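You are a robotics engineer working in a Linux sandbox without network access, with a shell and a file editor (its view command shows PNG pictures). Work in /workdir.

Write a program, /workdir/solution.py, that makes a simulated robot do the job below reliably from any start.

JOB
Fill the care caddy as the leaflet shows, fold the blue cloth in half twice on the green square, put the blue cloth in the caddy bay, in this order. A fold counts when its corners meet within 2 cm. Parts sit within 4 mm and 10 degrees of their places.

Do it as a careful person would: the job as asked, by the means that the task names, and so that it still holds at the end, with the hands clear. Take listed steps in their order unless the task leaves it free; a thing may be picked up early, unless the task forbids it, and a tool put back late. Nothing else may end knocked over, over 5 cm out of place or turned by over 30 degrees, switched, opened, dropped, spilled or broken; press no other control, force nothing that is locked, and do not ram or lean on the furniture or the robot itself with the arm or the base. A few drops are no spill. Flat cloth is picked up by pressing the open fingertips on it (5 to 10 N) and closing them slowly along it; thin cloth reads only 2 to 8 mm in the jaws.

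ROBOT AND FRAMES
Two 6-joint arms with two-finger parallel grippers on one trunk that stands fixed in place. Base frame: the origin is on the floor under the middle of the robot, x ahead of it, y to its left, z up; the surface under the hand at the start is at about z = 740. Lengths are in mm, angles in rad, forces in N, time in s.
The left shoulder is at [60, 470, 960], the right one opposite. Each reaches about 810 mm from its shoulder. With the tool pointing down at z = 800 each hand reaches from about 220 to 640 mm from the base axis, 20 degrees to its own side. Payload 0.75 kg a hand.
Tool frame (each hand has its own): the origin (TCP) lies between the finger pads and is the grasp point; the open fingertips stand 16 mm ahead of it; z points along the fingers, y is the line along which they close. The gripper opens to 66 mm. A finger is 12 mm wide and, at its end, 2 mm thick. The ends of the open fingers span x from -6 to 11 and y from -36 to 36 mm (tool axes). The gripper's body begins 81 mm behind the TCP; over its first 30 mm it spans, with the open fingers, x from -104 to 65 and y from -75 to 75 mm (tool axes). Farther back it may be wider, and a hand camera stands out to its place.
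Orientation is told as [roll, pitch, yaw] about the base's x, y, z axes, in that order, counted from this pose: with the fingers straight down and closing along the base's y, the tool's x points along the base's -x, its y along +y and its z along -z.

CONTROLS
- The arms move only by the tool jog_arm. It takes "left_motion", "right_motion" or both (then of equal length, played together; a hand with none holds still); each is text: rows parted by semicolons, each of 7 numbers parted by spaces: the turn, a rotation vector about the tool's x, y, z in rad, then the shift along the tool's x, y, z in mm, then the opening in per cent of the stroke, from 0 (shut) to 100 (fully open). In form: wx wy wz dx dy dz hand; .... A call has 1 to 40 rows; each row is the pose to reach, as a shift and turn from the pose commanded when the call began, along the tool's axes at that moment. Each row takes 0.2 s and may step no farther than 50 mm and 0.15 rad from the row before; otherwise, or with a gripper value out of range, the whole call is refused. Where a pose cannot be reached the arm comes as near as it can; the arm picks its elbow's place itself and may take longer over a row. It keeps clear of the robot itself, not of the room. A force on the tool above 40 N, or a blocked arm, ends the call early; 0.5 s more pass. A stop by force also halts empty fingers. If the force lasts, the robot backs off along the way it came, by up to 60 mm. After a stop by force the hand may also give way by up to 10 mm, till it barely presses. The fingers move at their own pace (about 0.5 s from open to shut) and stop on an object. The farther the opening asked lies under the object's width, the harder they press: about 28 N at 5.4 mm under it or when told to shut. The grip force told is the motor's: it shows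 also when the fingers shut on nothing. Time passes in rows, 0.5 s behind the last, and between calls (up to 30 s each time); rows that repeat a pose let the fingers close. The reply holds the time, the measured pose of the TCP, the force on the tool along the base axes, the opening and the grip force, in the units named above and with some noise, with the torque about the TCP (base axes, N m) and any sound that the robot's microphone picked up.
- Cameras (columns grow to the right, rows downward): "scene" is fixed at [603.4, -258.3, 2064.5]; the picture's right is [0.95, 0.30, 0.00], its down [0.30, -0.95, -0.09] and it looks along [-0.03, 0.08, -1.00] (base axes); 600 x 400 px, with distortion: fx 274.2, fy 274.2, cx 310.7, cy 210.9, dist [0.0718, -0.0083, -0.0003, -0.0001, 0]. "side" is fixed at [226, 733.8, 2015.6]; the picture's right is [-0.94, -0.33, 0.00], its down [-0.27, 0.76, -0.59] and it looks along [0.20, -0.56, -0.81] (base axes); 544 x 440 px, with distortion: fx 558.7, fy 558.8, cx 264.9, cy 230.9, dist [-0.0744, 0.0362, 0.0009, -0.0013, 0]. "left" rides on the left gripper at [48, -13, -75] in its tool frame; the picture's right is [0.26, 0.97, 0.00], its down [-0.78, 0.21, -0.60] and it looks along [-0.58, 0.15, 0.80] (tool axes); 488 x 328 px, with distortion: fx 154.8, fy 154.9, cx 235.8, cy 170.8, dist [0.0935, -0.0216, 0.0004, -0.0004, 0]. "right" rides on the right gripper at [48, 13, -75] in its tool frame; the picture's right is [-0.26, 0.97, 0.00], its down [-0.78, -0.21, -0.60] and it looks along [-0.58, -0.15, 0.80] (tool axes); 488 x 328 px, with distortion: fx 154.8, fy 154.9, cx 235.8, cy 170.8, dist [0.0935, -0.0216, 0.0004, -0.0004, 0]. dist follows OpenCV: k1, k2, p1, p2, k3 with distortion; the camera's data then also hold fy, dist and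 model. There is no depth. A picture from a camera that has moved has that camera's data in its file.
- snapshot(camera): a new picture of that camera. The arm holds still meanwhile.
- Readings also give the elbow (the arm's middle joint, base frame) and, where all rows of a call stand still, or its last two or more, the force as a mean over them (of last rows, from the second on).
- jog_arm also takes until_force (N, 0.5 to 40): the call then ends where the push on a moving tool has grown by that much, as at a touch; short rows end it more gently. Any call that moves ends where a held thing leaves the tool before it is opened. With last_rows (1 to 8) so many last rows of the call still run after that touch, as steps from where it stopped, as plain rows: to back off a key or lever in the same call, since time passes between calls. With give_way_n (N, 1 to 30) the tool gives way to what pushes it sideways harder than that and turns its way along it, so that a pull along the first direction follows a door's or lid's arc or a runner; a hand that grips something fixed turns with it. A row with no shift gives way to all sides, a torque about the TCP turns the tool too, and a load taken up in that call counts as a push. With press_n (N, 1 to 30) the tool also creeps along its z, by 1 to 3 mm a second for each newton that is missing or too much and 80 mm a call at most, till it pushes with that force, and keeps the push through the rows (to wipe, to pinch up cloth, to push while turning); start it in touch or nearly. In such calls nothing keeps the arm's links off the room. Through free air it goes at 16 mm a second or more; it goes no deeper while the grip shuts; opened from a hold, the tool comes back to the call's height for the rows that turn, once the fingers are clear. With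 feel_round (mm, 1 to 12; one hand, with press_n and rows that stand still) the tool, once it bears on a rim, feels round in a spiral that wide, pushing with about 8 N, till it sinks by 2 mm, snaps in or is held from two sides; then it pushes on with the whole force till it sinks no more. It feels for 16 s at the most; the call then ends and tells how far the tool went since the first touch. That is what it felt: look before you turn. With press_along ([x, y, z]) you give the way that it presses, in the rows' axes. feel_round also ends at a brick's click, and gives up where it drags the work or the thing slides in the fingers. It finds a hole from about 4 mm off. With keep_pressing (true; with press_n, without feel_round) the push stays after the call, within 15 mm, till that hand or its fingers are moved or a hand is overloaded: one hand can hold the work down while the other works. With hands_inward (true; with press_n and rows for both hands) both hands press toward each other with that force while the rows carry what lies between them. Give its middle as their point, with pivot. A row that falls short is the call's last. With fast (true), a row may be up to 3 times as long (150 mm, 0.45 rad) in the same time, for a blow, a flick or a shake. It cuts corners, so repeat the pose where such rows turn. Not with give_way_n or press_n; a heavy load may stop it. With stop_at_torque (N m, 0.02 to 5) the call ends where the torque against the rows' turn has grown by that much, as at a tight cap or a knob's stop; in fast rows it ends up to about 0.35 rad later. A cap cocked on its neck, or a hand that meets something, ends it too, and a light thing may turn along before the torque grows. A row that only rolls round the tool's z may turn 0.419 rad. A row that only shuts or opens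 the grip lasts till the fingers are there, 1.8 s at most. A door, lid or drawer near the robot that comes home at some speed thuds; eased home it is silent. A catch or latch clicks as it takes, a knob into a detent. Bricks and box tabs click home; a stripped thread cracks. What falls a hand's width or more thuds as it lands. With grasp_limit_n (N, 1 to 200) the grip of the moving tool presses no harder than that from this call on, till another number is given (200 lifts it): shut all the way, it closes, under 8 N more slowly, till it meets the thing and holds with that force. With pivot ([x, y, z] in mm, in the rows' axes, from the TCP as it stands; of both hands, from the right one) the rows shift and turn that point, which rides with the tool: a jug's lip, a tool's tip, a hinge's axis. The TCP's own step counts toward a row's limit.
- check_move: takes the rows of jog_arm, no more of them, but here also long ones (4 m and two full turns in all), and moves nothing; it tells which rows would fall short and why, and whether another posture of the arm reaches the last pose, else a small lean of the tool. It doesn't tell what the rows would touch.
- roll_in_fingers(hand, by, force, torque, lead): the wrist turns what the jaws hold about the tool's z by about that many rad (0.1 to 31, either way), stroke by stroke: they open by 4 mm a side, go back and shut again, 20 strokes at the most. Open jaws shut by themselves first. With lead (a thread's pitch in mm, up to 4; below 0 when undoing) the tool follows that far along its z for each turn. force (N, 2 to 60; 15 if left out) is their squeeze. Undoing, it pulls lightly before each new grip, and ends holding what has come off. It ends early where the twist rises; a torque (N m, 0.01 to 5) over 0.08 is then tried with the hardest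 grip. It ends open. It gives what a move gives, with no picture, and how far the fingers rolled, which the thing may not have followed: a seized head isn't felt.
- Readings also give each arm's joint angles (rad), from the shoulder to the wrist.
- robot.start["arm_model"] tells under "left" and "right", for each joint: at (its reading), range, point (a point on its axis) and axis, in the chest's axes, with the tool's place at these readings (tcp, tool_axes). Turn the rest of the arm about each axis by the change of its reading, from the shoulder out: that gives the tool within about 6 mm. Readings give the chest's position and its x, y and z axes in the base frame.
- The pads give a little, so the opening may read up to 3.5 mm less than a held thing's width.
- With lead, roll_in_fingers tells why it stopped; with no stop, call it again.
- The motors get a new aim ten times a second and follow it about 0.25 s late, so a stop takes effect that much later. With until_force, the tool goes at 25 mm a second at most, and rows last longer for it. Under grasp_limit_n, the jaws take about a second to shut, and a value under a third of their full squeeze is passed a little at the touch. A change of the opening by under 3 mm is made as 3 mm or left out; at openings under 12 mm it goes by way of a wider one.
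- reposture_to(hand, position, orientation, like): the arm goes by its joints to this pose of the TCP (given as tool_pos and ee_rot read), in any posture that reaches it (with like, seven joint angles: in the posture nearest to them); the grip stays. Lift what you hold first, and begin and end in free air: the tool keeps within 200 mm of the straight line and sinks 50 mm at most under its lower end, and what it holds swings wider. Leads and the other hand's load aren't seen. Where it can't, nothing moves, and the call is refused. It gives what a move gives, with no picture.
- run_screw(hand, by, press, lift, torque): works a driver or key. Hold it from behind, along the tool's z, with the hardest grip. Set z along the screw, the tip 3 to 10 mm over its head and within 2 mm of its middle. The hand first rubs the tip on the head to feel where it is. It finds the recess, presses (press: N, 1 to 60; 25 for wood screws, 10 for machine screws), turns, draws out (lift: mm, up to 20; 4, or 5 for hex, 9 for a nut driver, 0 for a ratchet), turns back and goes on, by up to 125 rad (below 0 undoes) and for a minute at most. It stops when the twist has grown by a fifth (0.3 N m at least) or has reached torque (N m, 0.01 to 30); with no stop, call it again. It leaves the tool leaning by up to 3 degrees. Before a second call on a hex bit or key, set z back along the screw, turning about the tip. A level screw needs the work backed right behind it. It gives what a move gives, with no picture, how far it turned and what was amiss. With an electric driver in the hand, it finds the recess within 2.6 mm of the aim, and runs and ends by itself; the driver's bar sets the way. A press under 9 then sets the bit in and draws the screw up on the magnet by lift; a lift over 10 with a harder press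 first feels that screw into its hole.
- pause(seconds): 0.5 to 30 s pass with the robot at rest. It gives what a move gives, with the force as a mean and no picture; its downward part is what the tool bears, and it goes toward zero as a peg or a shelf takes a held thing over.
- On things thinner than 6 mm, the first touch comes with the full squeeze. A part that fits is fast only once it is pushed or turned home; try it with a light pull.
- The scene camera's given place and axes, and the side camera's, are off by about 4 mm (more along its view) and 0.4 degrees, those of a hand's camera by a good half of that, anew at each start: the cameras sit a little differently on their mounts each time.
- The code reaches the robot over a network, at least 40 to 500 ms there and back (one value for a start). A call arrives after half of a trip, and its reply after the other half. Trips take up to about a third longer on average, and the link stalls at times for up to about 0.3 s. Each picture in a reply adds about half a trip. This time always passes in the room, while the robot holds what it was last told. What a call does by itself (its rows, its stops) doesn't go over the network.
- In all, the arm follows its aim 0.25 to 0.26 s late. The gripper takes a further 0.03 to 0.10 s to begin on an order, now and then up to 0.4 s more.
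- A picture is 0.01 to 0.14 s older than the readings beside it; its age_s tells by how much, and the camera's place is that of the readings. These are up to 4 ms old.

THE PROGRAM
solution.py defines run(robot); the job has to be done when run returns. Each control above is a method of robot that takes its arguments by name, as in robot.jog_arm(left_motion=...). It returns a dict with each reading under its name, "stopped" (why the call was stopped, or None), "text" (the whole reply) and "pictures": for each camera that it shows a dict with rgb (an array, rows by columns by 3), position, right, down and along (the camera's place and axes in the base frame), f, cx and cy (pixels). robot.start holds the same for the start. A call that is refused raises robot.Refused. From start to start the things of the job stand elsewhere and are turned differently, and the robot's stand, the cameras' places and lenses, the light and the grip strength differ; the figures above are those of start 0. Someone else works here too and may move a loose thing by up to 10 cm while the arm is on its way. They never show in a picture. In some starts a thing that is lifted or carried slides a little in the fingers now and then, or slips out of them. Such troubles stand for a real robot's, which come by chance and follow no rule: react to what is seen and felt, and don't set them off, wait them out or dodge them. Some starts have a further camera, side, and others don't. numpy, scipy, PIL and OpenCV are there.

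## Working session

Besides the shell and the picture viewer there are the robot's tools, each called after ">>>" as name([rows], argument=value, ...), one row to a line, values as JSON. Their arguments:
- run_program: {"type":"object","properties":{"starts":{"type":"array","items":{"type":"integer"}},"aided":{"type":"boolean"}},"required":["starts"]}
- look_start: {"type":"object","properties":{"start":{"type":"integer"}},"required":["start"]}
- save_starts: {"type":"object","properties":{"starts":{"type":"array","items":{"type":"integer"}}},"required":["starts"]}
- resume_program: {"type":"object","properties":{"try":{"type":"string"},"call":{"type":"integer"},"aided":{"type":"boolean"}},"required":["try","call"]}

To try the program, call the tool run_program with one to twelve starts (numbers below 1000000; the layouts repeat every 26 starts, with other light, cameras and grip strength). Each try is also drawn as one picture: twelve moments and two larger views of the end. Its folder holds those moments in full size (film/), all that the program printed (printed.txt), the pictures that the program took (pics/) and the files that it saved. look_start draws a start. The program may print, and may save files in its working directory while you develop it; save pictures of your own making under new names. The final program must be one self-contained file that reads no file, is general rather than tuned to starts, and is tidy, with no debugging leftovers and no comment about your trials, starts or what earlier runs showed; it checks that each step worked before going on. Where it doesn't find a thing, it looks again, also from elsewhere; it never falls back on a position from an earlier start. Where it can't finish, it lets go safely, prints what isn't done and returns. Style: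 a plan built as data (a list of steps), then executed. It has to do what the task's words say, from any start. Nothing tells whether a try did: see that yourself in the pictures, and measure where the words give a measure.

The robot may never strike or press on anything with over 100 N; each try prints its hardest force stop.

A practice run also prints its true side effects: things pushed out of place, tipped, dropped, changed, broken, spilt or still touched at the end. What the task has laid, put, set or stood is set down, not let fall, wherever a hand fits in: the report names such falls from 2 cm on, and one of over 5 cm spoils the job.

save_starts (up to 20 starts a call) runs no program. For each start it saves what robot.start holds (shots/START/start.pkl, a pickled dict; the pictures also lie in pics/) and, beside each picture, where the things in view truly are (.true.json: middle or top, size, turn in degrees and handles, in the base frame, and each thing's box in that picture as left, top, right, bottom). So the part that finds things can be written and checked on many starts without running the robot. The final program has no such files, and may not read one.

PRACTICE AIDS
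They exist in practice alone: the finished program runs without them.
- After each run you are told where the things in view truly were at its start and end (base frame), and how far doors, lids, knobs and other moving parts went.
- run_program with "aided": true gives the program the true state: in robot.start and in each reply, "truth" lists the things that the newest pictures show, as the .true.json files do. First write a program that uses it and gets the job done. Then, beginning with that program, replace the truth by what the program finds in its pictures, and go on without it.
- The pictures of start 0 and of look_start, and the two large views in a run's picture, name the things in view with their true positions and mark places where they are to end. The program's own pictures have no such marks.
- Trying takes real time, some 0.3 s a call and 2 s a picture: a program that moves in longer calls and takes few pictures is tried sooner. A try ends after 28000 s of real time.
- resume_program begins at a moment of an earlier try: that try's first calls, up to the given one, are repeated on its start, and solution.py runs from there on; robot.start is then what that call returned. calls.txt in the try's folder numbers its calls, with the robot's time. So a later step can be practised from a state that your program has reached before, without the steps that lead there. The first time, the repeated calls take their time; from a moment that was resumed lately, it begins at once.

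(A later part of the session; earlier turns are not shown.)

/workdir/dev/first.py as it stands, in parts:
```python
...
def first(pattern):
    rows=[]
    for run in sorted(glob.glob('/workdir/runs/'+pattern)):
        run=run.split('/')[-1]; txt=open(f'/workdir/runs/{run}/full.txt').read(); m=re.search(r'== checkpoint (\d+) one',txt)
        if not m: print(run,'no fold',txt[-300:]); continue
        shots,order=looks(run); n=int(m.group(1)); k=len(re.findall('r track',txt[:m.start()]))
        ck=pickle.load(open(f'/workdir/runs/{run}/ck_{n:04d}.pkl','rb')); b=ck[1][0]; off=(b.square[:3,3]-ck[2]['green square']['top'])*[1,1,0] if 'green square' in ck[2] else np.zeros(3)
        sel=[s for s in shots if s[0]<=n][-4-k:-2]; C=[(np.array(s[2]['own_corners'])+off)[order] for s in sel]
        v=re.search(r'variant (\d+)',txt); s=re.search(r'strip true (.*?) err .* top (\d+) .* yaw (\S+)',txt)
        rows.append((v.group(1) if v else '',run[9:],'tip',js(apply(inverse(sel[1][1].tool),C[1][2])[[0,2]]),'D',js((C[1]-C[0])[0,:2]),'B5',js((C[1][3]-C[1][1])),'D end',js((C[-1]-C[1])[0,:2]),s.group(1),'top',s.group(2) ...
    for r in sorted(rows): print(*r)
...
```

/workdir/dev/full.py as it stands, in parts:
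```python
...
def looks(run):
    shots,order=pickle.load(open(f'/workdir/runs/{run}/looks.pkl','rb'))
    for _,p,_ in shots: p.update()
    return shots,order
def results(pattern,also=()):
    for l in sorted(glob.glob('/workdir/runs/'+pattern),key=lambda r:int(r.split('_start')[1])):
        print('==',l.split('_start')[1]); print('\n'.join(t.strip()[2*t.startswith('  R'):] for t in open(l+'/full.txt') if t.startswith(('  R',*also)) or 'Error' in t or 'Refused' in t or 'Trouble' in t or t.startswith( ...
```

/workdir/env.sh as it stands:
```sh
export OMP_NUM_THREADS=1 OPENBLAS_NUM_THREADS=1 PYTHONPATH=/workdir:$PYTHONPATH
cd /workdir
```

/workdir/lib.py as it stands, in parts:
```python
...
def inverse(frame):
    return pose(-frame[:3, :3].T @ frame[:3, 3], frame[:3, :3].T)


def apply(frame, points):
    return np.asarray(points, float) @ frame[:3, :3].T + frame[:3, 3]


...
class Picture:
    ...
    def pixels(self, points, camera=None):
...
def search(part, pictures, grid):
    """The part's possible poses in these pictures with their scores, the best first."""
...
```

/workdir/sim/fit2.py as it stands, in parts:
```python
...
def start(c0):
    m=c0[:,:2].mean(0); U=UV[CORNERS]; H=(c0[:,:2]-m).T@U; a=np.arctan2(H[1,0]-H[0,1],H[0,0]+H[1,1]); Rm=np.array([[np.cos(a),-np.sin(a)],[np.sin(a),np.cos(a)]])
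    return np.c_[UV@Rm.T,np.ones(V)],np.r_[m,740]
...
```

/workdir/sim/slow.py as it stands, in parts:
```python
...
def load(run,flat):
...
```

>>> run_program(starts=[339,343,345,346,356,362,365,369,371,372,382,388], aided=true)

```text
start 339: the program ran to its end; ended at 326 s after 125 calls; force stops 0; side effects: none; picture: runs/108_start339/film.png
truly, at the start (base frame, mm): grease tub middle [318.0, 280.0, 764.0], turned 23.0 degrees; oil bottle middle [314.0, 113.0, 785.0], turned -151.0 degrees; red nozzle brush middle [277.0, -146.0, 793.0], turned -61.0 degrees; yellow nozzle brush middle [325.0, -76.0, 793.0], turned -124.0 degrees; purple nozzle brush middle [327.0, 33.0, 793.0], turned -76.0 degrees; grease tub lid middle [275.0, 195.0, 746.0], turned 81.0 degrees; oil bottle cap middle [294.0, -17.0, 749.0], turned 88.0 degrees; blue cloth middle [452.0, -188.0, 741.0], its own corners [[265.0, -106.0, 741.0], [363.0, -365.0, 741.0], [630.0, -271.0, 741.0], [529.0, -8.0, 743.0]], 100% lying open; green square top [527.0, -515.0, 740.0], turned 90.0 degrees; caddy bay top [462.0, 100.0, 744.0], turned 90.0 degrees; care caddy middle [462.0, 155.0, 750.0], turned -90.0 degrees
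truly, at the end (base frame, mm): grease tub middle [318.0, 280.0, 764.0], turned 23.0 degrees; oil bottle middle [314.0, 113.0, 785.0], turned -151.0 degrees; red nozzle brush middle [251.0, -19.0, 750.0], turned 72.0 degrees; yellow nozzle brush middle [357.0, 26.0, 750.0], turned 1.0 degrees; purple nozzle brush middle [326.0, 33.0, 793.0], turned -76.0 degrees; grease tub lid middle [275.0, 195.0, 746.0], turned 81.0 degrees; oil bottle cap middle [305.0, 0.0, 749.0], turned 115.0 degrees; blue cloth middle [462.0, 89.0, 748.0], its own corners [[406.0, 27.0, 751.0], [402.0, 34.0, 745.0], [401.0, 15.0, 745.0], [395.0, 26.0, 761.0]], 31% lying open; green square top [527.0, -515.0, 740.0], turned 90.0 degrees; caddy bay top [462.0, 100.0, 744.0], turned 90.0 degrees; care caddy middle [462.0, 155.0, 750.0], turned -90.0 degrees
truly, parts that move: white spares box right front ear turns from 90 (shut) to 0 (open) degrees: -0 at the start, -0 to -0 on the way, -0 at the end

start 343: the program ran to its end; ended at 326 s after 129 calls; force stops 0; side effects: none; picture: runs/108_start343/film.png
truly, at the start (base frame, mm): grease tub middle [310.0, 216.0, 764.0], turned 100.0 degrees; oil bottle middle [394.0, -87.0, 785.0], turned 147.0 degrees; red nozzle brush middle [308.0, -87.0, 793.0], turned -75.0 degrees; yellow nozzle brush middle [391.0, -194.0, 793.0], turned -64.0 degrees; purple nozzle brush middle [361.0, 33.0, 793.0], turned -57.0 degrees; grease tub lid middle [294.0, 75.0, 746.0], turned 90.0 degrees; oil bottle cap middle [338.0, -228.0, 749.0], turned 133.0 degrees; blue cloth middle [576.0, -182.0, 741.0], its own corners [[425.0, -46.0, 751.0], [438.0, -324.0, 741.0], [720.0, -314.0, 741.0], [704.0, -33.0, 743.0]],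 100% lying open; green square top [577.0, -565.0, 740.0], turned 90.0 degrees; caddy bay top [512.0, 50.0, 744.0], turned 90.0 degrees; care caddy middle [512.0, 105.0, 750.0], turned -90.0 degrees
truly, at the end (base frame, mm): grease tub middle [310.0, 216.0, 764.0], turned 100.0 degrees; oil bottle middle [472.0, -58.0, 756.0], turned 90.0 degrees; red nozzle brush middle [339.0, 26.0, 750.0], turned 43.0 degrees; yellow nozzle brush middle [495.0, -117.0, 750.0], turned -133.0 degrees; purple nozzle brush middle [361.0, 33.0, 793.0], turned -57.0 degrees; grease tub lid middle [286.0, 83.0, 746.0], turned 85.0 degrees; oil bottle cap middle [412.0, -51.0, 749.0], turned -165.0 degrees; blue cloth middle [506.0, 48.0, 751.0], its own corners [[444.0, -12.0, 761.0], [454.0, -7.0, 745.0], [441.0, -25.0, 745.0], [449.0, -13.0, 764.0]], 28% lying open; green square top [577.0, -565.0, 740.0], turned 90.0 degrees; caddy bay top [513.0, 53.0, 744.0], turned 90.0 degrees; care caddy middle [513.0, 108.0, 750.0], turned -90.0 degrees; caddy leaflet middle [839.0, 41.0, 873.0], turned -87.0 degrees
truly, parts that move: white spares box right front ear turns from 90 (shut) to 0 (open) degrees: -0 at the start, -0 to -0 on the way, -0 at the end

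start 345: the program ran to its end; ended at 345 s after 142 calls; force stops 0; side effects: none; picture: runs/108_start345/film.png
truly, at the start (base frame, mm): grease tub middle [356.0, 228.0, 764.0], turned 39.0 degrees; oil bottle middle [407.0, 61.0, 785.0], turned 23.0 degrees; red nozzle brush middle [393.0, -102.0, 793.0], turned -92.0 degrees; yellow nozzle brush middle [428.0, -225.0, 793.0], turned -94.0 degrees; purple nozzle brush middle [388.0, -36.0, 793.0], turned -79.0 degrees; grease tub lid middle [385.0, 130.0, 746.0], turned -162.0 degrees; oil bottle cap middle [409.0, -152.0, 749.0], turned 113.0 degrees; blue cloth middle [618.0, -195.0, 741.0], its own corners [[468.0, -53.0, 741.0], [476.0, -334.0, 741.0], [759.0, -331.0, 741.0], [752.0, -50.0, 743.0]], 100% lying open; green square top [627.0, -565.0, 740.0], turned 90.0 degrees; caddy bay top [562.0, 50.0, 744.0], turned 90.0 degrees; care caddy middle [562.0, 105.0, 750.0], turned -90.0 degrees
truly, at the end (base frame, mm): grease tub middle [356.0, 228.0, 764.0], turned 39.0 degrees; oil bottle middle [407.0, 62.0, 785.0], turned 23.0 degrees; red nozzle brush middle [433.0, -17.0, 750.0], turned -3.0 degrees; yellow nozzle brush middle [467.0, -49.0, 750.0], turned -160.0 degrees; purple nozzle brush middle [378.0, 23.0, 750.0], turned 13.0 degrees; grease tub lid middle [385.0, 130.0, 746.0], turned -162.0 degrees; oil bottle cap middle [451.0, -69.0, 749.0], turned 176.0 degrees; blue cloth middle [564.0, 35.0, 755.0], its own corners [[495.0, -34.0, 757.0], [526.0, -22.0, 745.0], [532.0, -29.0, 745.0], [507.0, -37.0, 745.0]], 26% lying open; green square top [627.0, -565.0, 740.0], turned 90.0 degrees; caddy bay top [562.0, 50.0, 744.0], turned 90.0 degrees; care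 caddy middle [562.0, 105.0, 750.0], turned -90.0 degrees; seal tin middle [522.0, 668.0, 750.0], turned -78.0 degrees; white spares box right front ear middle [529.0, 771.0, 741.0], turned to -0.0 degrees (shut 90.0, open 0.0)
truly, parts that move: white spares box right front ear turns from 90 (shut) to 0 (open) degrees: -0 at the start, -0 to -0 on the way, -0 at the end
Traceback (most recent call last):
  File "/workdir/dev/wrap.py", line 35, in g
  File "/workdir/dev/full.py", line 44, in run
  File "solution.py", line 13, in main
  File "/workdir/lib.py", line 2091, in stow
lib.Trouble: the cloth does not lie within the bay

start 346: the program ran to its end; ended at 348 s after 143 calls; force stops 0; side effects: none; picture: runs/108_start346/film.png
truly, at the start (base frame, mm): grease tub middle [379.0, 282.0, 764.0], turned 115.0 degrees; oil bottle middle [372.0, -158.0, 785.0], turned 141.0 degrees; red nozzle brush middle [346.0, 0.0, 793.0], turned -84.0 degrees; yellow nozzle brush middle [412.0, -78.0, 793.0], turned -108.0 degrees; purple nozzle brush middle [459.0, -55.0, 793.0], turned -61.0 degrees; grease tub lid middle [375.0, 120.0, 746.0], turned 73.0 degrees; oil bottle cap middle [383.0, 200.0, 749.0], turned 123.0 degrees; blue cloth middle [621.0, -150.0, 741.0], its own corners [[481.0, 2.0, 741.0], [470.0, -280.0, 741.0], [753.0, -295.0, 741.0], [764.0, -15.0, 743.0]], 100% lying open; green square top [627.0, -515.0, 740.0], turned 90.0 degrees; caddy bay top [562.0, 100.0, 744.0], turned 90.0 degrees; care caddy middle [562.0, 155.0, 750.0], turned -90.0 degrees
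truly, at the end (base frame, mm): grease tub middle [379.0, 282.0, 764.0], turned 115.0 degrees; oil bottle middle [355.0, -118.0, 785.0], turned -154.0 degrees; red nozzle brush middle [346.0, 0.0, 793.0], turned -84.0 degrees; yellow nozzle brush middle [456.0, 43.0, 750.0], turned -3.0 degrees; purple nozzle brush middle [519.0, 0.0, 760.0], turned -45.0 degrees; grease tub lid middle [375.0, 120.0, 746.0], turned 73.0 degrees; oil bottle cap middle [383.0, 200.0, 749.0], turned 123.0 degrees; blue cloth middle [544.0, 91.0, 751.0], its own corners [[481.0, 25.0, 754.0], [472.0, 41.0, 749.0], [485.0, 33.0, 746.0], [483.0, 17.0, 748.0]], 26% lying open; green square top [627.0, -515.0, 740.0], turned 90.0 degrees; caddy bay top [562.0, 100.0, 744.0], turned 90.0 degrees; care caddy middle [562.0, 155.0, 750.0], turned -90.0 degrees; caddy leaflet middle [875.0, 64.0, 873.0], turned -94.0 degrees

start 356: the program ran to its end; ended at 310 s after 127 calls; force stops 0; side effects: none; picture: runs/108_start356/film.png
truly, at the start (base frame, mm): grease tub middle [316.0, 222.0, 764.0], turned -99.0 degrees; oil bottle middle [379.0, -41.0, 785.0], turned 152.0 degrees; red nozzle brush middle [286.0, -123.0, 793.0], turned -121.0 degrees; yellow nozzle brush middle [343.0, -230.0, 793.0], turned -63.0 degrees; purple nozzle brush middle [282.0, -62.0, 793.0], turned -103.0 degrees; grease tub lid middle [363.0, 36.0, 746.0], turned 99.0 degrees; oil bottle cap middle [374.0, 186.0, 749.0], turned 131.0 degrees; blue cloth middle [495.0, -223.0, 741.0], its own corners [[364.0, -64.0, 741.0], [336.0, -344.0, 741.0], [618.0, -376.0, 741.0], [645.0, -97.0, 743.0]], 100% lying open; green square top [577.0, -565.0, 740.0], turned 90.0 degrees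; caddy bay top [512.0, 50.0, 744.0], turned 90.0 degrees; care caddy middle [512.0, 105.0, 750.0], turned -90.0 degrees
truly, at the end (base frame, mm): grease tub middle [316.0, 222.0, 764.0], turned -99.0 degrees; oil bottle middle [382.0, -27.0, 785.0], turned 175.0 degrees; red nozzle brush middle [286.0, -123.0, 793.0], turned -121.0 degrees; yellow nozzle brush middle [368.0, -52.0, 750.0], turned -153.0 degrees; purple nozzle brush middle [282.0, -62.0, 793.0], turned -103.0 degrees; grease tub lid middle [363.0, 36.0, 746.0], turned 99.0 degrees; oil bottle cap middle [374.0, 186.0, 749.0], turned 131.0 degrees; blue cloth middle [501.0, 41.0, 749.0], its own corners [[442.0, -25.0, 755.0], [439.0, -22.0, 745.0], [444.0, -22.0, 746.0], [442.0, -29.0, 757.0]], 27% lying open; green square top [577.0, -565.0, 740.0], turned 90.0 degrees; caddy bay top [512.0, 50.0, 744.0], turned 90.0 degrees; care caddy middle [512.0, 105.0, 750.0], turned -90.0 degrees
truly, parts that move: white spares box right front ear turns from 90 (shut) to 0 (open) degrees: -0 at the start, -0 to -0 on the way, -0 at the end

start 362: the program ran to its end; ended at 384 s after 160 calls; force stops 0; side effects: none; picture: runs/108_start362/film.png
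truly, at the start (base frame, mm): grease tub middle [373.0, 199.0, 764.0], turned 75.0 degrees; oil bottle middle [365.0, 24.0, 785.0], turned -178.0 degrees; red nozzle brush middle [331.0, -69.0, 793.0], turned -57.0 degrees; yellow nozzle brush middle [345.0, -159.0, 793.0], turned -97.0 degrees; purple nozzle brush middle [284.0, -88.0, 793.0], turned -58.0 degrees; grease tub lid middle [318.0, 100.0, 746.0], turned 104.0 degrees; oil bottle cap middle [329.0, -208.0, 749.0], turned 140.0 degrees; blue cloth middle [506.0, -219.0, 741.0], its own corners [[357.0, -76.0, 741.0], [363.0, -357.0, 741.0], [646.0, -356.0, 741.0], [641.0, -76.0, 743.0]], 100% lying open; green square top [577.0, -565.0, 740.0], turned 90.0 degrees; caddy bay top [512.0, 50.0, 744.0], turned 90.0 degrees; care caddy middle [512.0, 105.0, 750.0], turned -90.0 degrees; caddy leaflet middle [747.0, 32.0, 873.0], turned -91.0 degrees
truly, at the end (base frame, mm): grease tub middle [373.0, 199.0, 764.0], turned 75.0 degrees; oil bottle middle [365.0, 24.0, 785.0], turned -178.0 degrees; red nozzle brush middle [330.0, 2.0, 750.0], turned 2.0 degrees; yellow nozzle brush middle [359.0, -57.0, 750.0], turned 91.0 degrees; purple nozzle brush middle [284.0, -89.0, 793.0], turned -58.0 degrees; grease tub lid middle [318.0, 100.0, 746.0], turned 104.0 degrees; oil bottle cap middle [367.0, -96.0, 749.0], turned -111.0 degrees; blue cloth middle [510.0, 42.0, 751.0], its own corners [[463.0, -23.0, 760.0], [455.0, -19.0, 745.0], [447.0, -34.0, 746.0], [459.0, -19.0, 761.0]], 30% lying open; green square top [577.0, -565.0, 740.0], turned 90.0 degrees; caddy bay top [512.0, 50.0, 744.0], turned 90.0 degrees; care caddy middle [512.0, 105.0, 750.0], turned -90.0 degrees; caddy leaflet middle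 [747.0, 32.0, 873.0], turned -91.0 degrees
truly, parts that move: white spares box right front ear turns from 90 (shut) to 0 (open) degrees: -0 at the start, -0 to -0 on the way, -0 at the end

start 365: the program ran to its end; ended at 315 s after 136 calls; force stops 0; side effects: none; picture: runs/108_start365/film.png
truly, at the start (base frame, mm): grease tub middle [318.0, 281.0, 764.0], turned 23.0 degrees; oil bottle middle [314.0, 113.0, 785.0], turned -151.0 degrees; red nozzle brush middle [277.0, -146.0, 793.0], turned -61.0 degrees; yellow nozzle brush middle [325.0, -76.0, 793.0], turned -124.0 degrees; purple nozzle brush middle [327.0, 33.0, 793.0], turned -76.0 degrees; grease tub lid middle [275.0, 195.0, 746.0], turned 81.0 degrees; oil bottle cap middle [294.0, -17.0, 749.0], turned 88.0 degrees; blue cloth middle [452.0, -188.0, 741.0], its own corners [[265.0, -106.0, 741.0], [363.0, -365.0, 741.0], [630.0, -271.0, 741.0], [529.0, -8.0, 743.0]], 100% lying open; green square top [527.0, -515.0, 740.0], turned 90.0 degrees; caddy bay top [462.0, 100.0, 744.0], turned 90.0 degrees; care caddy middle [462.0, 155.0, 750.0], turned -90.0 degrees
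truly, at the end (base frame, mm): grease tub middle [318.0, 281.0, 764.0], turned 23.0 degrees; oil bottle middle [314.0, 113.0, 785.0], turned -151.0 degrees; red nozzle brush middle [296.0, 0.0, 750.0], turned 47.0 degrees; yellow nozzle brush middle [355.0, 29.0, 750.0], turned -5.0 degrees; purple nozzle brush middle [339.0, 92.0, 750.0], turned -25.0 degrees; grease tub lid middle [275.0, 195.0, 746.0], turned 81.0 degrees; oil bottle cap middle [298.0, 27.0, 749.0], turned -64.0 degrees; blue cloth middle [457.0, 98.0, 751.0], its own corners [[387.0, 41.0, 754.0], [404.0, 40.0, 745.0], [394.0, 33.0, 747.0], [392.0, 41.0, 766.0]], 28% lying open; green square top [527.0, -515.0, 740.0], turned 90.0 degrees; caddy bay top [462.0, 100.0, 744.0], turned 90.0 degrees; care caddy middle [462.0, 155.0, 750.0], turned -90.0 degrees
truly, parts that move: white spares box right front ear turns from 90 (shut) to 0 (open) degrees: -0 at the start, -0 to -0 on the way, -0 at the end

start 369: the program ran to its end; ended at 357 s after 139 calls; force stops 0; side effects: none; picture: runs/108_start369/film.png
truly, at the start (base frame, mm): grease tub middle [310.0, 216.0, 764.0], turned 100.0 degrees; oil bottle middle [394.0, -87.0, 785.0], turned 147.0 degrees; red nozzle brush middle [308.0, -87.0, 793.0], turned -75.0 degrees; yellow nozzle brush middle [391.0, -194.0, 793.0], turned -64.0 degrees; purple nozzle brush middle [361.0, 33.0, 793.0], turned -57.0 degrees; grease tub lid middle [294.0, 75.0, 746.0], turned 90.0 degrees; oil bottle cap middle [338.0, -228.0, 749.0], turned 133.0 degrees; blue cloth middle [576.0, -182.0, 741.0], its own corners [[425.0, -46.0, 751.0], [438.0, -324.0, 741.0], [720.0, -314.0, 741.0], [704.0, -33.0, 743.0]],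 100% lying open; green square top [577.0, -565.0, 740.0], turned 90.0 degrees; caddy bay top [512.0, 50.0, 744.0], turned 90.0 degrees; care caddy middle [512.0, 105.0, 750.0], turned -90.0 degrees
truly, at the end (base frame, mm): grease tub middle [310.0, 216.0, 764.0], turned 100.0 degrees; oil bottle middle [464.0, -67.0, 756.0], turned -61.0 degrees; red nozzle brush middle [308.0, -87.0, 793.0], turned -75.0 degrees; yellow nozzle brush middle [506.0, -55.0, 759.0], turned -12.0 degrees; purple nozzle brush middle [361.0, 33.0, 793.0], turned -57.0 degrees; grease tub lid middle [294.0, 75.0, 746.0], turned 90.0 degrees; oil bottle cap middle [411.0, -97.0, 749.0], turned 35.0 degrees; blue cloth middle [506.0, 48.0, 751.0], its own corners [[447.0, -9.0, 763.0], [457.0, -11.0, 745.0], [434.0, -16.0, 745.0], [446.0, -17.0, 770.0]], 27% lying open; green square top [577.0, -565.0, 740.0], turned 90.0 degrees; caddy bay top [512.0, 51.0, 744.0], turned 90.0 degrees; care caddy middle [512.0, 106.0, 750.0], turned -90.0 degrees; caddy leaflet middle [839.0, 41.0, 873.0], turned -87.0 degrees
truly, parts that move: white spares box right front ear turns from 90 (shut) to 0 (open) degrees: -0 at the start, -0 to -0 on the way, -0 at the end

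start 371: the program ran to its end; ended at 424 s after 181 calls; force stops 0; side effects: none; picture: runs/108_start371/film.png
truly, at the start (base frame, mm): grease tub middle [356.0, 228.0, 764.0], turned 39.0 degrees; oil bottle middle [407.0, 61.0, 785.0], turned 23.0 degrees; red nozzle brush middle [393.0, -102.0, 793.0], turned -92.0 degrees; yellow nozzle brush middle [428.0, -225.0, 793.0], turned -94.0 degrees; purple nozzle brush middle [388.0, -36.0, 793.0], turned -79.0 degrees; grease tub lid middle [385.0, 130.0, 746.0], turned -162.0 degrees; oil bottle cap middle [409.0, -152.0, 749.0], turned 113.0 degrees; blue cloth middle [618.0, -195.0, 741.0], its own corners [[468.0, -53.0, 741.0], [476.0, -334.0, 741.0], [759.0, -331.0, 741.0], [752.0, -50.0, 743.0]], 100% lying open; green square top [627.0, -565.0, 740.0], turned 90.0 degrees; caddy bay top [562.0, 50.0, 744.0], turned 90.0 degrees; care caddy middle [562.0, 105.0, 750.0], turned -90.0 degrees
truly, at the end (base frame, mm): grease tub middle [356.0, 228.0, 764.0], turned 39.0 degrees; oil bottle middle [407.0, 61.0, 785.0], turned 23.0 degrees; red nozzle brush middle [425.0, -24.0, 750.0], turned -8.0 degrees; yellow nozzle brush middle [485.0, -55.0, 750.0], turned 90.0 degrees; purple nozzle brush middle [384.0, -32.0, 793.0], turned -57.0 degrees; grease tub lid middle [385.0, 130.0, 746.0], turned -162.0 degrees; oil bottle cap middle [397.0, -47.0, 749.0], turned 115.0 degrees; blue cloth middle [511.0, -2.0, 759.0], its own corners [[469.0, -74.0, 779.0], [476.0, -62.0, 761.0], [469.0, -77.0, 753.0], [463.0, -69.0, 781.0]], 27% lying open; green square top [627.0, -565.0, 740.0], turned 90.0 degrees; caddy bay top [562.0, 50.0, 744.0], turned 90.0 degrees; care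 caddy middle [562.0, 105.0, 750.0], turned -90.0 degrees; seal tin middle [522.0, 668.0, 750.0], turned -78.0 degrees
truly, parts that move: white spares box right front ear turns from 90 (shut) to 0 (open) degrees: -0 at the start, -0 to -0 on the way, -0 at the end
Traceback (most recent call last):
  File "/workdir/dev/wrap.py", line 35, in g
  File "/workdir/dev/full.py", line 44, in run
  File "solution.py", line 13, in main
  File "/workdir/lib.py", line 2091, in stow
lib.Trouble: the cloth does not lie within the bay

start 372: the program ran to its end; ended at 336 s after 139 calls; force stops 1, the hardest at 40 N; side effects: none; picture: runs/108_start372/film.png
truly, at the start (base frame, mm): grease tub middle [379.0, 282.0, 764.0], turned 115.0 degrees; oil bottle middle [372.0, -158.0, 785.0], turned 141.0 degrees; red nozzle brush middle [346.0, 0.0, 793.0], turned -84.0 degrees; yellow nozzle brush middle [412.0, -78.0, 793.0], turned -108.0 degrees; purple nozzle brush middle [459.0, -55.0, 793.0], turned -61.0 degrees; grease tub lid middle [375.0, 120.0, 746.0], turned 73.0 degrees; oil bottle cap middle [383.0, 200.0, 749.0], turned 123.0 degrees; blue cloth middle [621.0, -150.0, 741.0], its own corners [[481.0, 1.0, 741.0], [470.0, -280.0, 741.0], [753.0, -296.0, 741.0], [764.0, -15.0, 743.0]], 100% lying open; green square top [627.0, -515.0, 740.0], turned 90.0 degrees; caddy bay top [562.0, 100.0, 744.0], turned 90.0 degrees; care caddy middle [562.0, 155.0, 750.0], turned -90.0 degrees
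truly, at the end (base frame, mm): grease tub middle [379.0, 282.0, 764.0], turned 115.0 degrees; oil bottle middle [357.0, -126.0, 785.0], turned -159.0 degrees; red nozzle brush middle [346.0, 0.0, 793.0], turned -84.0 degrees; yellow nozzle brush middle [457.0, 83.0, 750.0], turned 0.0 degrees; purple nozzle brush middle [547.0, -45.0, 750.0], turned 33.0 degrees; grease tub lid middle [375.0, 120.0, 746.0], turned 73.0 degrees; oil bottle cap middle [383.0, 200.0, 749.0], turned 123.0 degrees; blue cloth middle [558.0, 98.0, 750.0], its own corners [[519.0, 35.0, 757.0], [495.0, 42.0, 745.0], [487.0, 31.0, 747.0], [500.0, 34.0, 760.0]], 29% lying open; green square top [627.0, -515.0, 740.0], turned 90.0 degrees; caddy bay top [562.0, 100.0, 744.0], turned 90.0 degrees; care caddy middle [562.0, 155.0, 750.0], turned -90.0 degrees; caddy leaflet middle [875.0, 64.0, 873.0], turned -94.0 degrees

start 382: the program ran to its end; ended at 419 s after 186 calls; force stops 0; side effects: none; picture: runs/108_start382/film.png
truly, at the start (base frame, mm): grease tub middle [316.0, 222.0, 764.0], turned -99.0 degrees; oil bottle middle [379.0, -41.0, 785.0], turned 152.0 degrees; red nozzle brush middle [286.0, -123.0, 793.0], turned -121.0 degrees; yellow nozzle brush middle [343.0, -230.0, 793.0], turned -63.0 degrees; purple nozzle brush middle [282.0, -62.0, 793.0], turned -103.0 degrees; grease tub lid middle [363.0, 36.0, 746.0], turned 99.0 degrees; oil bottle cap middle [374.0, 186.0, 749.0], turned 131.0 degrees; blue cloth middle [495.0, -223.0, 741.0], its own corners [[364.0, -64.0, 741.0], [336.0, -344.0, 741.0], [618.0, -376.0, 741.0], [645.0, -97.0, 743.0]], 100% lying open; green square top [577.0, -565.0, 740.0], turned 90.0 degrees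; caddy bay top [512.0, 50.0, 744.0], turned 90.0 degrees; care caddy middle [512.0, 105.0, 750.0], turned -90.0 degrees
truly, at the end (base frame, mm): grease tub middle [316.0, 222.0, 764.0], turned -99.0 degrees; oil bottle middle [381.0, -22.0, 785.0], turned -180.0 degrees; red nozzle brush middle [286.0, -123.0, 793.0], turned -121.0 degrees; yellow nozzle brush middle [374.0, -43.0, 750.0], turned 44.0 degrees; purple nozzle brush middle [273.0, -50.0, 793.0], turned -106.0 degrees; grease tub lid middle [363.0, 36.0, 746.0], turned 99.0 degrees; oil bottle cap middle [374.0, 186.0, 749.0], turned 131.0 degrees; blue cloth middle [502.0, 40.0, 749.0], its own corners [[451.0, -31.0, 752.0], [468.0, -23.0, 745.0], [445.0, -33.0, 745.0], [431.0, -28.0, 758.0]], 29% lying open; green square top [577.0, -565.0, 740.0], turned 90.0 degrees; caddy bay top [512.0, 50.0, 744.0], turned 90.0 degrees; care caddy middle [512.0, 105.0, 750.0], turned -90.0 degrees
truly, parts that move: white spares box right front ear turns from 90 (shut) to 0 (open) degrees: -0 at the start, -0 to -0 on the way, -0 at the end

start 388: the program ran to its end; ended at 401 s after 168 calls; force stops 0; side effects: none; picture: runs/108_start388/film.png
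truly, at the start (base frame, mm): grease tub middle [373.0, 199.0, 764.0], turned 75.0 degrees; oil bottle middle [365.0, 24.0, 785.0], turned -178.0 degrees; red nozzle brush middle [331.0, -69.0, 793.0], turned -57.0 degrees; yellow nozzle brush middle [345.0, -159.0, 793.0], turned -97.0 degrees; purple nozzle brush middle [284.0, -88.0, 793.0], turned -58.0 degrees; grease tub lid middle [318.0, 100.0, 746.0], turned 104.0 degrees; oil bottle cap middle [329.0, -208.0, 749.0], turned 140.0 degrees; blue cloth middle [506.0, -219.0, 741.0], its own corners [[357.0, -76.0, 741.0], [363.0, -357.0, 741.0], [646.0, -356.0, 741.0], [641.0, -76.0, 743.0]], 100% lying open; green square top [577.0, -565.0, 740.0], turned 90.0 degrees; caddy bay top [512.0, 50.0, 744.0], turned 90.0 degrees; care caddy middle [512.0, 105.0, 750.0], turned -90.0 degrees; caddy leaflet middle [747.0, 32.0, 873.0], turned -91.0 degrees
truly, at the end (base frame, mm): grease tub middle [373.0, 199.0, 764.0], turned 75.0 degrees; oil bottle middle [365.0, 24.0, 785.0], turned -178.0 degrees; red nozzle brush middle [332.0, 15.0, 750.0], turned 18.0 degrees; yellow nozzle brush middle [347.0, -54.0, 750.0], turned -131.0 degrees; purple nozzle brush middle [284.0, -88.0, 793.0], turned -58.0 degrees; grease tub lid middle [318.0, 100.0, 746.0], turned 104.0 degrees; oil bottle cap middle [339.0, -113.0, 749.0], turned -101.0 degrees; blue cloth middle [499.0, 42.0, 750.0], its own corners [[425.0, -31.0, 763.0], [437.0, -15.0, 745.0], [456.0, -17.0, 745.0], [435.0, -20.0, 759.0]], 30% lying open; green square top [577.0, -565.0, 740.0], turned 90.0 degrees; caddy bay top [512.0, 50.0, 744.0], turned 90.0 degrees; care caddy middle [512.0, 105.0, 750.0], turned -90.0 degrees; caddy leaflet middle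 [747.0, 32.0, 873.0], turned -91.0 degrees
truly, parts that move: white spares box right front ear turns from 90 (shut) to 0 (open) degrees: -0 at the start, -0 to -0 on the way, -0 at the end
```

```bash
cd /workdir && . ./env.sh && python -m dev.first '108_*'; python - <<'E' | grep -v "^open\|variant" | sed 's/ err .*top/ top/' | cut -c1-150
from dev.full import *
results('108_*',also=('   shove','   stack','   pinch'))
E
```

```text
0 365 tip [7,6] D [13,10] B5 [-1,-24,0] D end [0,1] A [12,7] B [-14,-2] seen [10,7] [-12,2] top 41 yaw 1
0 369 tip [-4,0] D [13,5] B5 [-10,-18,3] D end [-2,0] A [14,4] B [-24,0] seen [10,9] [-7,1] top 49 yaw -2
0 371 tip [0,0] D [18,10] B5 [-8,-29,0] D end [-1,0] A [10,7] B [-20,-6] seen [8,8] [-24,2] top 48 yaw -4
0 372 tip [2,-1] D [16,7] B5 [-6,-23,0] D end [-2,1] A [0,7] B [-15,-7] seen [1,7] [-16,2] top 34 yaw -4
0 382 tip [-1,1] D [18,11] B5 [-10,-32,10] D end [0,0] A [-3,6] B [-32,-4] seen [-5,6] [-29,0] top 24 yaw -1
0 388 tip [6,3] D [10,18] B5 [28,-22,0] D end [-36,20] A [21,9] B [19,-4] seen [22,9] [22,-2] top 21 yaw 7
1 339 tip [8,-5] D [10,8] B5 [4,-19,4] D end [-3,1] A [-7,12] B [-2,-9] seen [-6,14] [1,-9] top 19 yaw 3
1 343 tip [4,2] D [15,8] B5 [-10,-33,5] D end [0,1] A [5,11] B [-27,-8] seen [5,10] [-5,-1] top 50 yaw -2
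1 345 tip [11,4] D [12,8] B5 [20,-31,0] D end [0,0] A [-4,15] B [9,-12] seen [-2,17] [11,-10] top 18 yaw -2
1 346 tip [13,5] D [12,8] B5 [20,-35,0] D end [0,0] A [-10,21] B [11,-17] seen [-10,21] [14,-17] top 18 yaw -4
1 356 tip [9,-5] D [14,7] B5 [5,-11,2] D end [-12,3] A [8,6] B [4,-4] seen [5,8] [5,-2] top 18 yaw 1
1 362 tip [5,0] D [14,9] B5 [-2,-28,0] D end [-1,0] A [7,11] B [-12,-12] seen [3,14] [-11,-11] top 48 yaw -0
== 339
pinch width 2.0
strip true A [-7,12] B [-2,-9] seen [-6,14] [1,-9] top 19 [132,130,129,130,132,133,135] yaw 3
pinch width 3.3
stack [ 394.4 -540.9] 45 [146. 156.] 0.93
stack spread 17/22 DCAB [[4,4,13],[0,6,1],[-10,8,17],[0,-6,2]] top 30 open 0.29 from bay [-63,-640]
pinch width 11.2
stack [14.6 48.9  0. ] -30 [162.7 147.4] [137.9 137.8 133.9]
stack spread 17/34 DCAB [[2,5,43],[-4,7,18],[-6,-8,29],[4,-7,11]] top 45 open 0.29 from bay [-7,-49]
shove left 0 [14.6 48.9  0. ] -29.516473453305224
stack [2.1 8.7 0. ] -3 [161.8 148.9] [87.8 85.8 83.9]
stack spread 19/20 DCAB [[4,2,11],[0,10,5],[-6,2,21],[0,-10,5]] top 30 open 0.31 from bay [5,-13]
== 343
pinch width 1.7
strip true A [5,11] B [-27,-8] seen [5,10] [-5,-1] top 50 [66,108,107,112,118,121,108] yaw -2
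pinch width 2.3
stack [ 387.7 -534.7] 35 [140.2 164.9] 0.91
stack spread 26/26 DCAB [[0,-2,21],[12,4,1],[-2,7,21],[-12,-4,1]] top 44 open 0.29 from bay [-118,-591]
pinch width 6.3
stack [36.9 27.4  0. ] -1 [155.8 140.6] [116. 114. 112.]
stack spread 15/40 DCAB [[8,0,43],[0,8,5],[5,4,40],[0,-8,31]] top 43 open 0.26 from bay [-35,-35]
shove left 9 [36.9 27.4  0. ] -1.1257248407275213
stack [9. 2. 0.] 0 [148. 162.] [90. 90. 90.]
stack spread 22/24 DCAB [[-4,4,21],[6,9,5],[2,3,24],[-6,-9,5]] top 46 open 0.28 from bay [-5,-9]
== 345
pinch width 2.2
strip true A [-4,15] B [9,-12] seen [-2,17] [11,-10] top 18 [139,136,137,138,138,141,138] yaw -2
fix A [21. 24. 18.]
pinch width 2.6
strip true A [7,14] B [6,-9] seen [8,14] [1,3] top 18 [132,129,131,130,132,133,131] yaw -3
pinch width 4.1
stack [ 408.4 -569.6] 34 [151.3 147.1] 0.89
stack spread 13/28 DCAB [[12,2,26],[-2,4,1],[4,8,19],[2,-4,2]] top 53 open 0.27 from bay [-150,-623]
pinch width 7.2
stack [-15.  18.   0.] 0 [148. 166.] [92. 92. 92.]
stack spread 37/39 DCAB [[-34,-8,17],[-3,4,5],[-22,-12,5],[3,-4,5]] top 50 open 0.26 from bay [11,-17]
raise Trouble("the cloth does not lie within the bay")
lib.Trouble: the cloth does not lie within the bay
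== 346
pinch width 1.9
strip true A [-10,21] B [11,-17] seen [-10,21] [14,-17] top 18 [133,131,132,134,135,140,136] yaw -4
fix A [19. 24. 18.]
pinch width 1.9
strip true A [5,6] B [3,-7] seen [10,14] [1,2] top 19 [139,136,137,137,136,139,136] yaw -4
pinch width 2.6
stack [ 412.5 -573.4] 36 [149.7 150.3] 0.89
stack spread 26/39 DCAB [[10,-5,30],[-1,3,1],[-10,-21,1],[1,-3,2]] top 41 open 0.29 from bay [-152,-668]
pinch width 6.1
stack [84.7 75.4  0. ] 3 [146.2 141.4] [156.9 155.  153. ]
stack spread 22/22 DCAB [[-8,-8,1],[-4,4,1],[-4,-18,1],[4,-4,1]] top 66 open 0.23 from bay [-89,-78]
shove left 15 [84.7 75.4  0. ] 2.5250626985160167
stack [14.  15.8  0. ] 6 [151.1 148. ] [91.6 89.7 87.7]
stack spread 26/26 DCAB [[2,-12,14],[-6,4,9],[4,-20,8],[6,-4,6]] top 53 open 0.26 from bay [-16,-16]
== 356
pinch width 1.8
strip true A [8,6] B [4,-4] seen [5,8] [5,-2] top 18 [137,136,137,134,133,112,81] yaw 1
pinch width 3.4
stack [ 394.9 -537.5] 37 [146.8 147.6] 0.91
stack spread 11/17 DCAB [[6,-4,7],[-2,2,1],[6,-6,14],[2,-2,3]] top 29 open 0.27 from bay [-114,-587]
pinch width 4.7
stack [15.9 28.4  0. ] -8 [152.2 141.7] [102.1 102.1  98.1]
stack spread 7/19 DCAB [[4,0,39],[-2,0,24],[4,0,42],[2,0,26]] top 42 open 0.26 from bay [-16,-31]
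shove left 12 [15.9 28.4  0. ] -8.19944304838873
stack [8.8 8.8 0. ] -4 [149.6 147.8] [86.1 86.1 84.1]
stack spread 8/14 DCAB [[0,-3,15],[-2,0,5],[0,-7,17],[2,0,6]] top 35 open 0.27 from bay [-7,-12]
== 362
pinch width 2.2
strip true A [7,11] B [-12,-12] seen [3,14] [-11,-11] top 48 [72,115,124,130,131,128,132] yaw -0
pinch width 2.2
stack [ 393.7 -530.5] 40 [143.6 160.1] 0.90
stack spread 26/32 DCAB [[8,7,25],[6,6,1],[7,17,20],[-6,-6,2]] top 44 open 0.29 from bay [-122,-583]
pinch width 3.6
stack [10.6 28.9  0. ] -22 [172.  144.6] [112.3 110.3 106.4]
stack spread 21/21 DCAB [[13,8,45],[1,6,31],[6,14,44],[-1,-6,46]] top 46 open 0.26 from bay [-13,-32]
shove left 12 [10.6 28.9  0. ] -21.52274461584853
stack [12.4 10.5  0. ] -8 [157.4 151. ] [96.3 96.2 94.1]
stack spread 18/20 DCAB [[11,5,23],[3,6,5],[7,8,24],[-3,-6,20]] top 39 open 0.28 from bay [-14,-19]
shove left 12 [12.4 10.5  0. ] -8.474559744174947
stack [ 6.6 10.5  0. ] -5 [164.2 153.4] [92.3 92.3 90.4]
stack spread 21/24 DCAB [[12,6,21],[4,8,5],[6,9,21],[-4,-8,8]] top 39 open 0.29 from bay [-8,-18]
shove left 12 [ 6.6 10.5  0. ] -5.49834676581191
stack [1.1 7.2 0. ] -7 [167.7 153. ] [90.5 90.4 88.4]
stack spread 19/24 DCAB [[12,4,20],[4,8,5],[6,8,21],[-4,-8,6]] top 38 open 0.3 from bay [-5,-16]
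shove left 12 [1.1 7.2 0. ] -7.031522234256734
stack [0.9 7.2 0. ] -4 [168.8 150.7] [88.4 88.3 86.2]
stack spread 19/24 DCAB [[12,4,20],[4,8,5],[8,8,21],[-4,-8,6]] top 39 open 0.3 from bay [-5,-17]
== 365
pinch width 1.9
strip true A [12,7] B [-14,-2] seen [10,7] [-12,2] top 41 [66,111,124,126,127,126,129] yaw 1
pinch width 2.4
stack [ 387.2 -534.5] 45 [136. 156.] 0.95
stack spread 15/23 DCAB [[-2,2,13],[7,2,1],[-3,7,21],[-7,-2,2]] top 43 open 0.27 from bay [-74,-638]
pinch width 4.6
stack [27.9 28.3  0. ] -2 [155.4 147.3] [108.  107.9 105.9]
stack spread 8/33 DCAB [[-4,-3,34],[2,1,5],[-2,-5,37],[-2,-1,21]] top 42 open 0.26 from bay [-31,-32]
shove left 0 [27.9 28.3  0. ] -2.460530858644063
stack [7.7 6.8 0. ] -3 [166.2 145.8] [90.1 90.  89.9]
stack spread 17/25 DCAB [[-12,4,15],[5,4,5],[-6,4,27],[-5,-4,7]] top 42 open 0.28 from bay [-9,-7]
shove left 0 [7.7 6.8 0. ] -2.7203732544265335
stack [0.3 2.3 0. ] -1 [167.  145.8] [84.  84.  82.1]
stack spread 17/24 DCAB [[-12,4,14],[5,4,5],[-7,4,26],[-5,-4,7]] top 43 open 0.28 from bay [-1,-4]
== 369
pinch width 1.8
strip true A [14,4] B [-24,0] seen [10,9] [-7,1] top 49 [65,108,119,126,127,114,83] yaw -2
pinch width 3.4
stack [ 386.9 -526. ] 37 [137.5 164.4] 0.89
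stack spread 25/34 DCAB [[-2,0,13],[12,-2,1],[-10,2,27],[-12,2,1]] top 46 open 0.29 from bay [-120,-578]
pinch width 4.2
stack [32.3 26.2  0. ] -10 [157.  144.3] [120. 120. 116.]
stack spread 24/28 DCAB [[14,-4,29],[10,6,19],[10,-4,44],[-10,-6,26]] top 52 open 0.24 from bay [-42,-28]
shove left 9 [32.3 26.2  0. ] -9.917315528887308
stack [14.  6.  0.] -0 [144. 156.] [92.1 92.  92. ]
stack spread 25/29 DCAB [[7,0,21],[12,2,5],[3,-4,30],[-12,-2,5]] top 35 open 0.26 from bay [-18,-12]
shove left 9 [14.  6.  0.] -0.05150894929747096
stack [0.2 3.  0. ] -1 [166.4 143.6] [84.  82.1 82. ]
stack spread 24/28 DCAB [[2,4,23],[12,2,5],[0,-4,30],[-12,-2,5]] top 37 open 0.27 from bay [-6,-11]
== 371
pinch width 1.9
strip true A [10,7] B [-20,-6] seen [8,8] [-24,2] top 48 [68,112,118,126,129,125,123] yaw -4
slid [30.5 -0.   0. ]
strip true A [19,11] B [-20,-6] seen [14,16] [-22,1] top 39 [75,116,124,127,129,123,123] yaw -4
fix B [14. 20. 18.]
pinch width 2.4
strip true A [11,18] B [-9,-12] seen [9,20] [-2,2] top 39 [64,107,122,125,125,120,123] yaw -4
fix A [21. 13. 18.]
pinch width 2.2
strip true A [-1,9] B [-12,-10] seen [1,9] [0,1] top 41 [87,120,126,131,131,130,133] yaw -5
pinch width 5.1
stack [ 420.1 -568.9] 36 [141.6 160.5] 0.92
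stack spread 21/26 DCAB [[-2,-6,10],[8,4,1],[-14,3,16],[-8,-4,1]] top 48 open 0.29 from bay [-138,-618]
pinch width 7.0
stack [49.  49.8  0. ] -19 [168.1 148.8] [138. 138. 136.]
stack spread 17/30 DCAB [[-4,-4,39],[4,8,21],[-10,0,41],[-4,-8,13]] top 48 open 0.27 from bay [-50,-54]
raise Trouble("the cloth does not lie within the bay")
lib.Trouble: the cloth does not lie within the bay
== 372
pinch width 2.2
strip true A [0,7] B [-15,-7] seen [1,7] [-16,2] top 34 [68,108,124,126,129,125,127] yaw -4
pinch width 34.7
stack [ 405.3 -562.7] 42 [145.1 157.3] 0.90
stack spread 21/23 DCAB [[14,-2,11],[8,3,1],[2,0,16],[-8,-3,1]] top 47 open 0.27 from bay [-161,-666]
pinch width 7.3
stack [84.  79.7  0. ] -3 [152.5 148.9] [161.9 161.9 157.9]
stack spread 23/24 DCAB [[18,-2,8],[5,6,1],[10,-4,14],[-5,-6,3]] top 51 open 0.26 from bay [-88,-90]
shove left 15 [84.  79.7  0. ] -2.7170887629778946
stack [12.2 12.9  0. ] 1 [156.3 162.3] [92.2 92.2 91.7]
stack spread 33/34 DCAB [[29,-2,15],[4,6,5],[9,-2,20],[-4,-6,7]] top 37 open 0.29 from bay [-16,-21]
shove left 15 [12.2 12.9  0. ] 1.045497353812884
stack [4.1 2.4 0. ] 2 [154.9 164.3] [84.2 84.2 82.2]
stack spread 32/34 DCAB [[28,-2,17],[4,6,5],[9,-2,20],[-4,-6,7]] top 34 open 0.29 from bay [-7,-11]
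== 382
pinch width 1.9
strip true A [-3,6] B [-32,-4] seen [-5,6] [-29,0] top 24 [105,107,109,112,114,114,91] yaw -1
fix B [14. 20. 18.]
pinch width 1.9
strip true A [-22,19] B [-16,-16] seen [-21,19] [1,-8] top 19 [103,106,107,112,119,116,95] yaw -2
fix A [17. 24. 18.]
pinch width 2.1
strip true A [7,15] B [-24,-3] seen [12,14] [-1,2] top 25 [107,112,120,127,132,114,98] yaw -2
fix A [19. 18. 18.]
pinch width 2.7
strip true A [-5,6] B [-27,-1] seen [1,9] [-3,2] top 24 [105,111,124,131,136,118,105] yaw -3
pinch width 4.0
stack [ 363.7 -540.2] 35 [143.3 162.8] 0.87
stack spread 42/43 DCAB [[-10,-2,6],[14,-1,1],[-28,7,13],[-14,1,1]] top 30 open 0.29 from bay [-136,-588]
pinch width 3.6
stack [16.5 33.2  0. ] -14 [167.9 142.9] [112.1 112.  110. ]
stack spread 34/41 DCAB [[-5,-1,45],[10,7,26],[-24,4,49],[-10,-7,37]] top 49 open 0.26 from bay [-15,-31]
shove left 12 [16.5 33.2  0. ] -13.817389101420297
stack [11.3  9.1  0. ] -5 [166.2 145.4] [91.9 90.  89.9]
stack spread 37/40 DCAB [[-6,-3,12],[12,5,5],[-26,0,18],[-12,-5,5]] top 30 open 0.29 from bay [-4,-6]
== 388
pinch width 1.7
strip true A [21,9] B [19,-4] seen [22,9] [22,-2] top 21 [133,139,141,143,145,143,144] yaw 7
fix A [12. 21. 34.]
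pinch width 3.0
strip true A [10,29] B [19,-4] seen [12,2] [23,9] top 21 [121,130,138,141,143,144,0] yaw 16
slid [26.2 -0.   0. ]
strip true A [9,32] B [19,-3] seen [11,6] [17,0] top 21 [129,134,138,144,145,148,153] yaw 16
pinch width 4.0
stack [ 401.9 -491.1] 45 [156. 154.] 0.87
stack spread 35/37 DCAB [[-24,-14,12],[-10,2,1],[-16,4,14],[10,-2,2]] top 26 open 0.3 from bay [-122,-538]
pinch width 3.3
stack [15.7 25.8  0. ] -3 [160.  143.7] [100.4 100.3 100.2]
stack spread 32/42 DCAB [[-20,-12,33],[-10,0,5],[-16,4,25],[10,0,6]] top 33 open 0.27 from bay [-22,-25]
shove left 12 [15.7 25.8  0. ] -3.429425198015281
stack [ 9. 10.  0.] -0 [162. 152.] [89.8 89.7 87.7]
stack spread 34/38 DCAB [[-22,-15,23],[-10,1,5],[-12,-4,19],[10,-1,5]] top 29 open 0.3 from bay [-19,-12]
```

```bash
cd /workdir && . ./env.sh && cat > /tmp/v4.py <<'E'
from dev.full import *
import sys,re
rows=[]
for run in sorted(glob.glob('/workdir/runs/10[78]_*')):
    run=run.split('/')[-1]
    try:
        txt=open(f'/workdir/runs/{run}/full.txt').read(); m=re.search(r'== checkpoint (\d+) one',txt)
        if not m: continue
        shots,order=looks(run); n=int(m.group(1)); k=len(re.findall('r track',txt[:m.start()]))
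        ck=pickle.load(open(f'/workdir/runs/{run}/ck_{n:04d}.pkl','rb')); b=ck[1][0]; off=(b.square[:3,3]-ck[2]['green square']['top'])*[1,1,0]
        sel=[s for s in shots if s[0]<=n][-4-k:-2]; C=[(np.array(s[2]['own_corners'])+off)[order] for s in sel]
        p=sel[1][1]; tip=apply(inverse(p.tool),C[1][2]); B5=C[1][3]-C[1][1]
        u,v=p.pixels(apply(p.tool,[8,0,10])).astype(int)
        im=cv2.resize(np.ascontiguousarray(p.raw[v-40:v+30,u-40:u+40,::-1]),None,fx=3,fy=3,interpolation=cv2.INTER_CUBIC)
        cv2.putText(im,'%s %s B%d'%(run[-3:],js(tip[[0,2]]),B5[0]),(3,205),0,0.55,(0,255,255),1,16)
        rows.append((B5[0],im))
    except Exception as e: print(run,repr(e))
ims=[r[1] for r in sorted(rows,key=lambda r:r[0])]
ims+=[ims[0]*0]*(-len(ims)%6)
cv2.imwrite('/tmp/a.png',np.vstack([np.hstack(ims[i:i+6]) for i in range(0,len(ims),6)]))
E
python /tmp/v4.py
```

```text
(no output)
```

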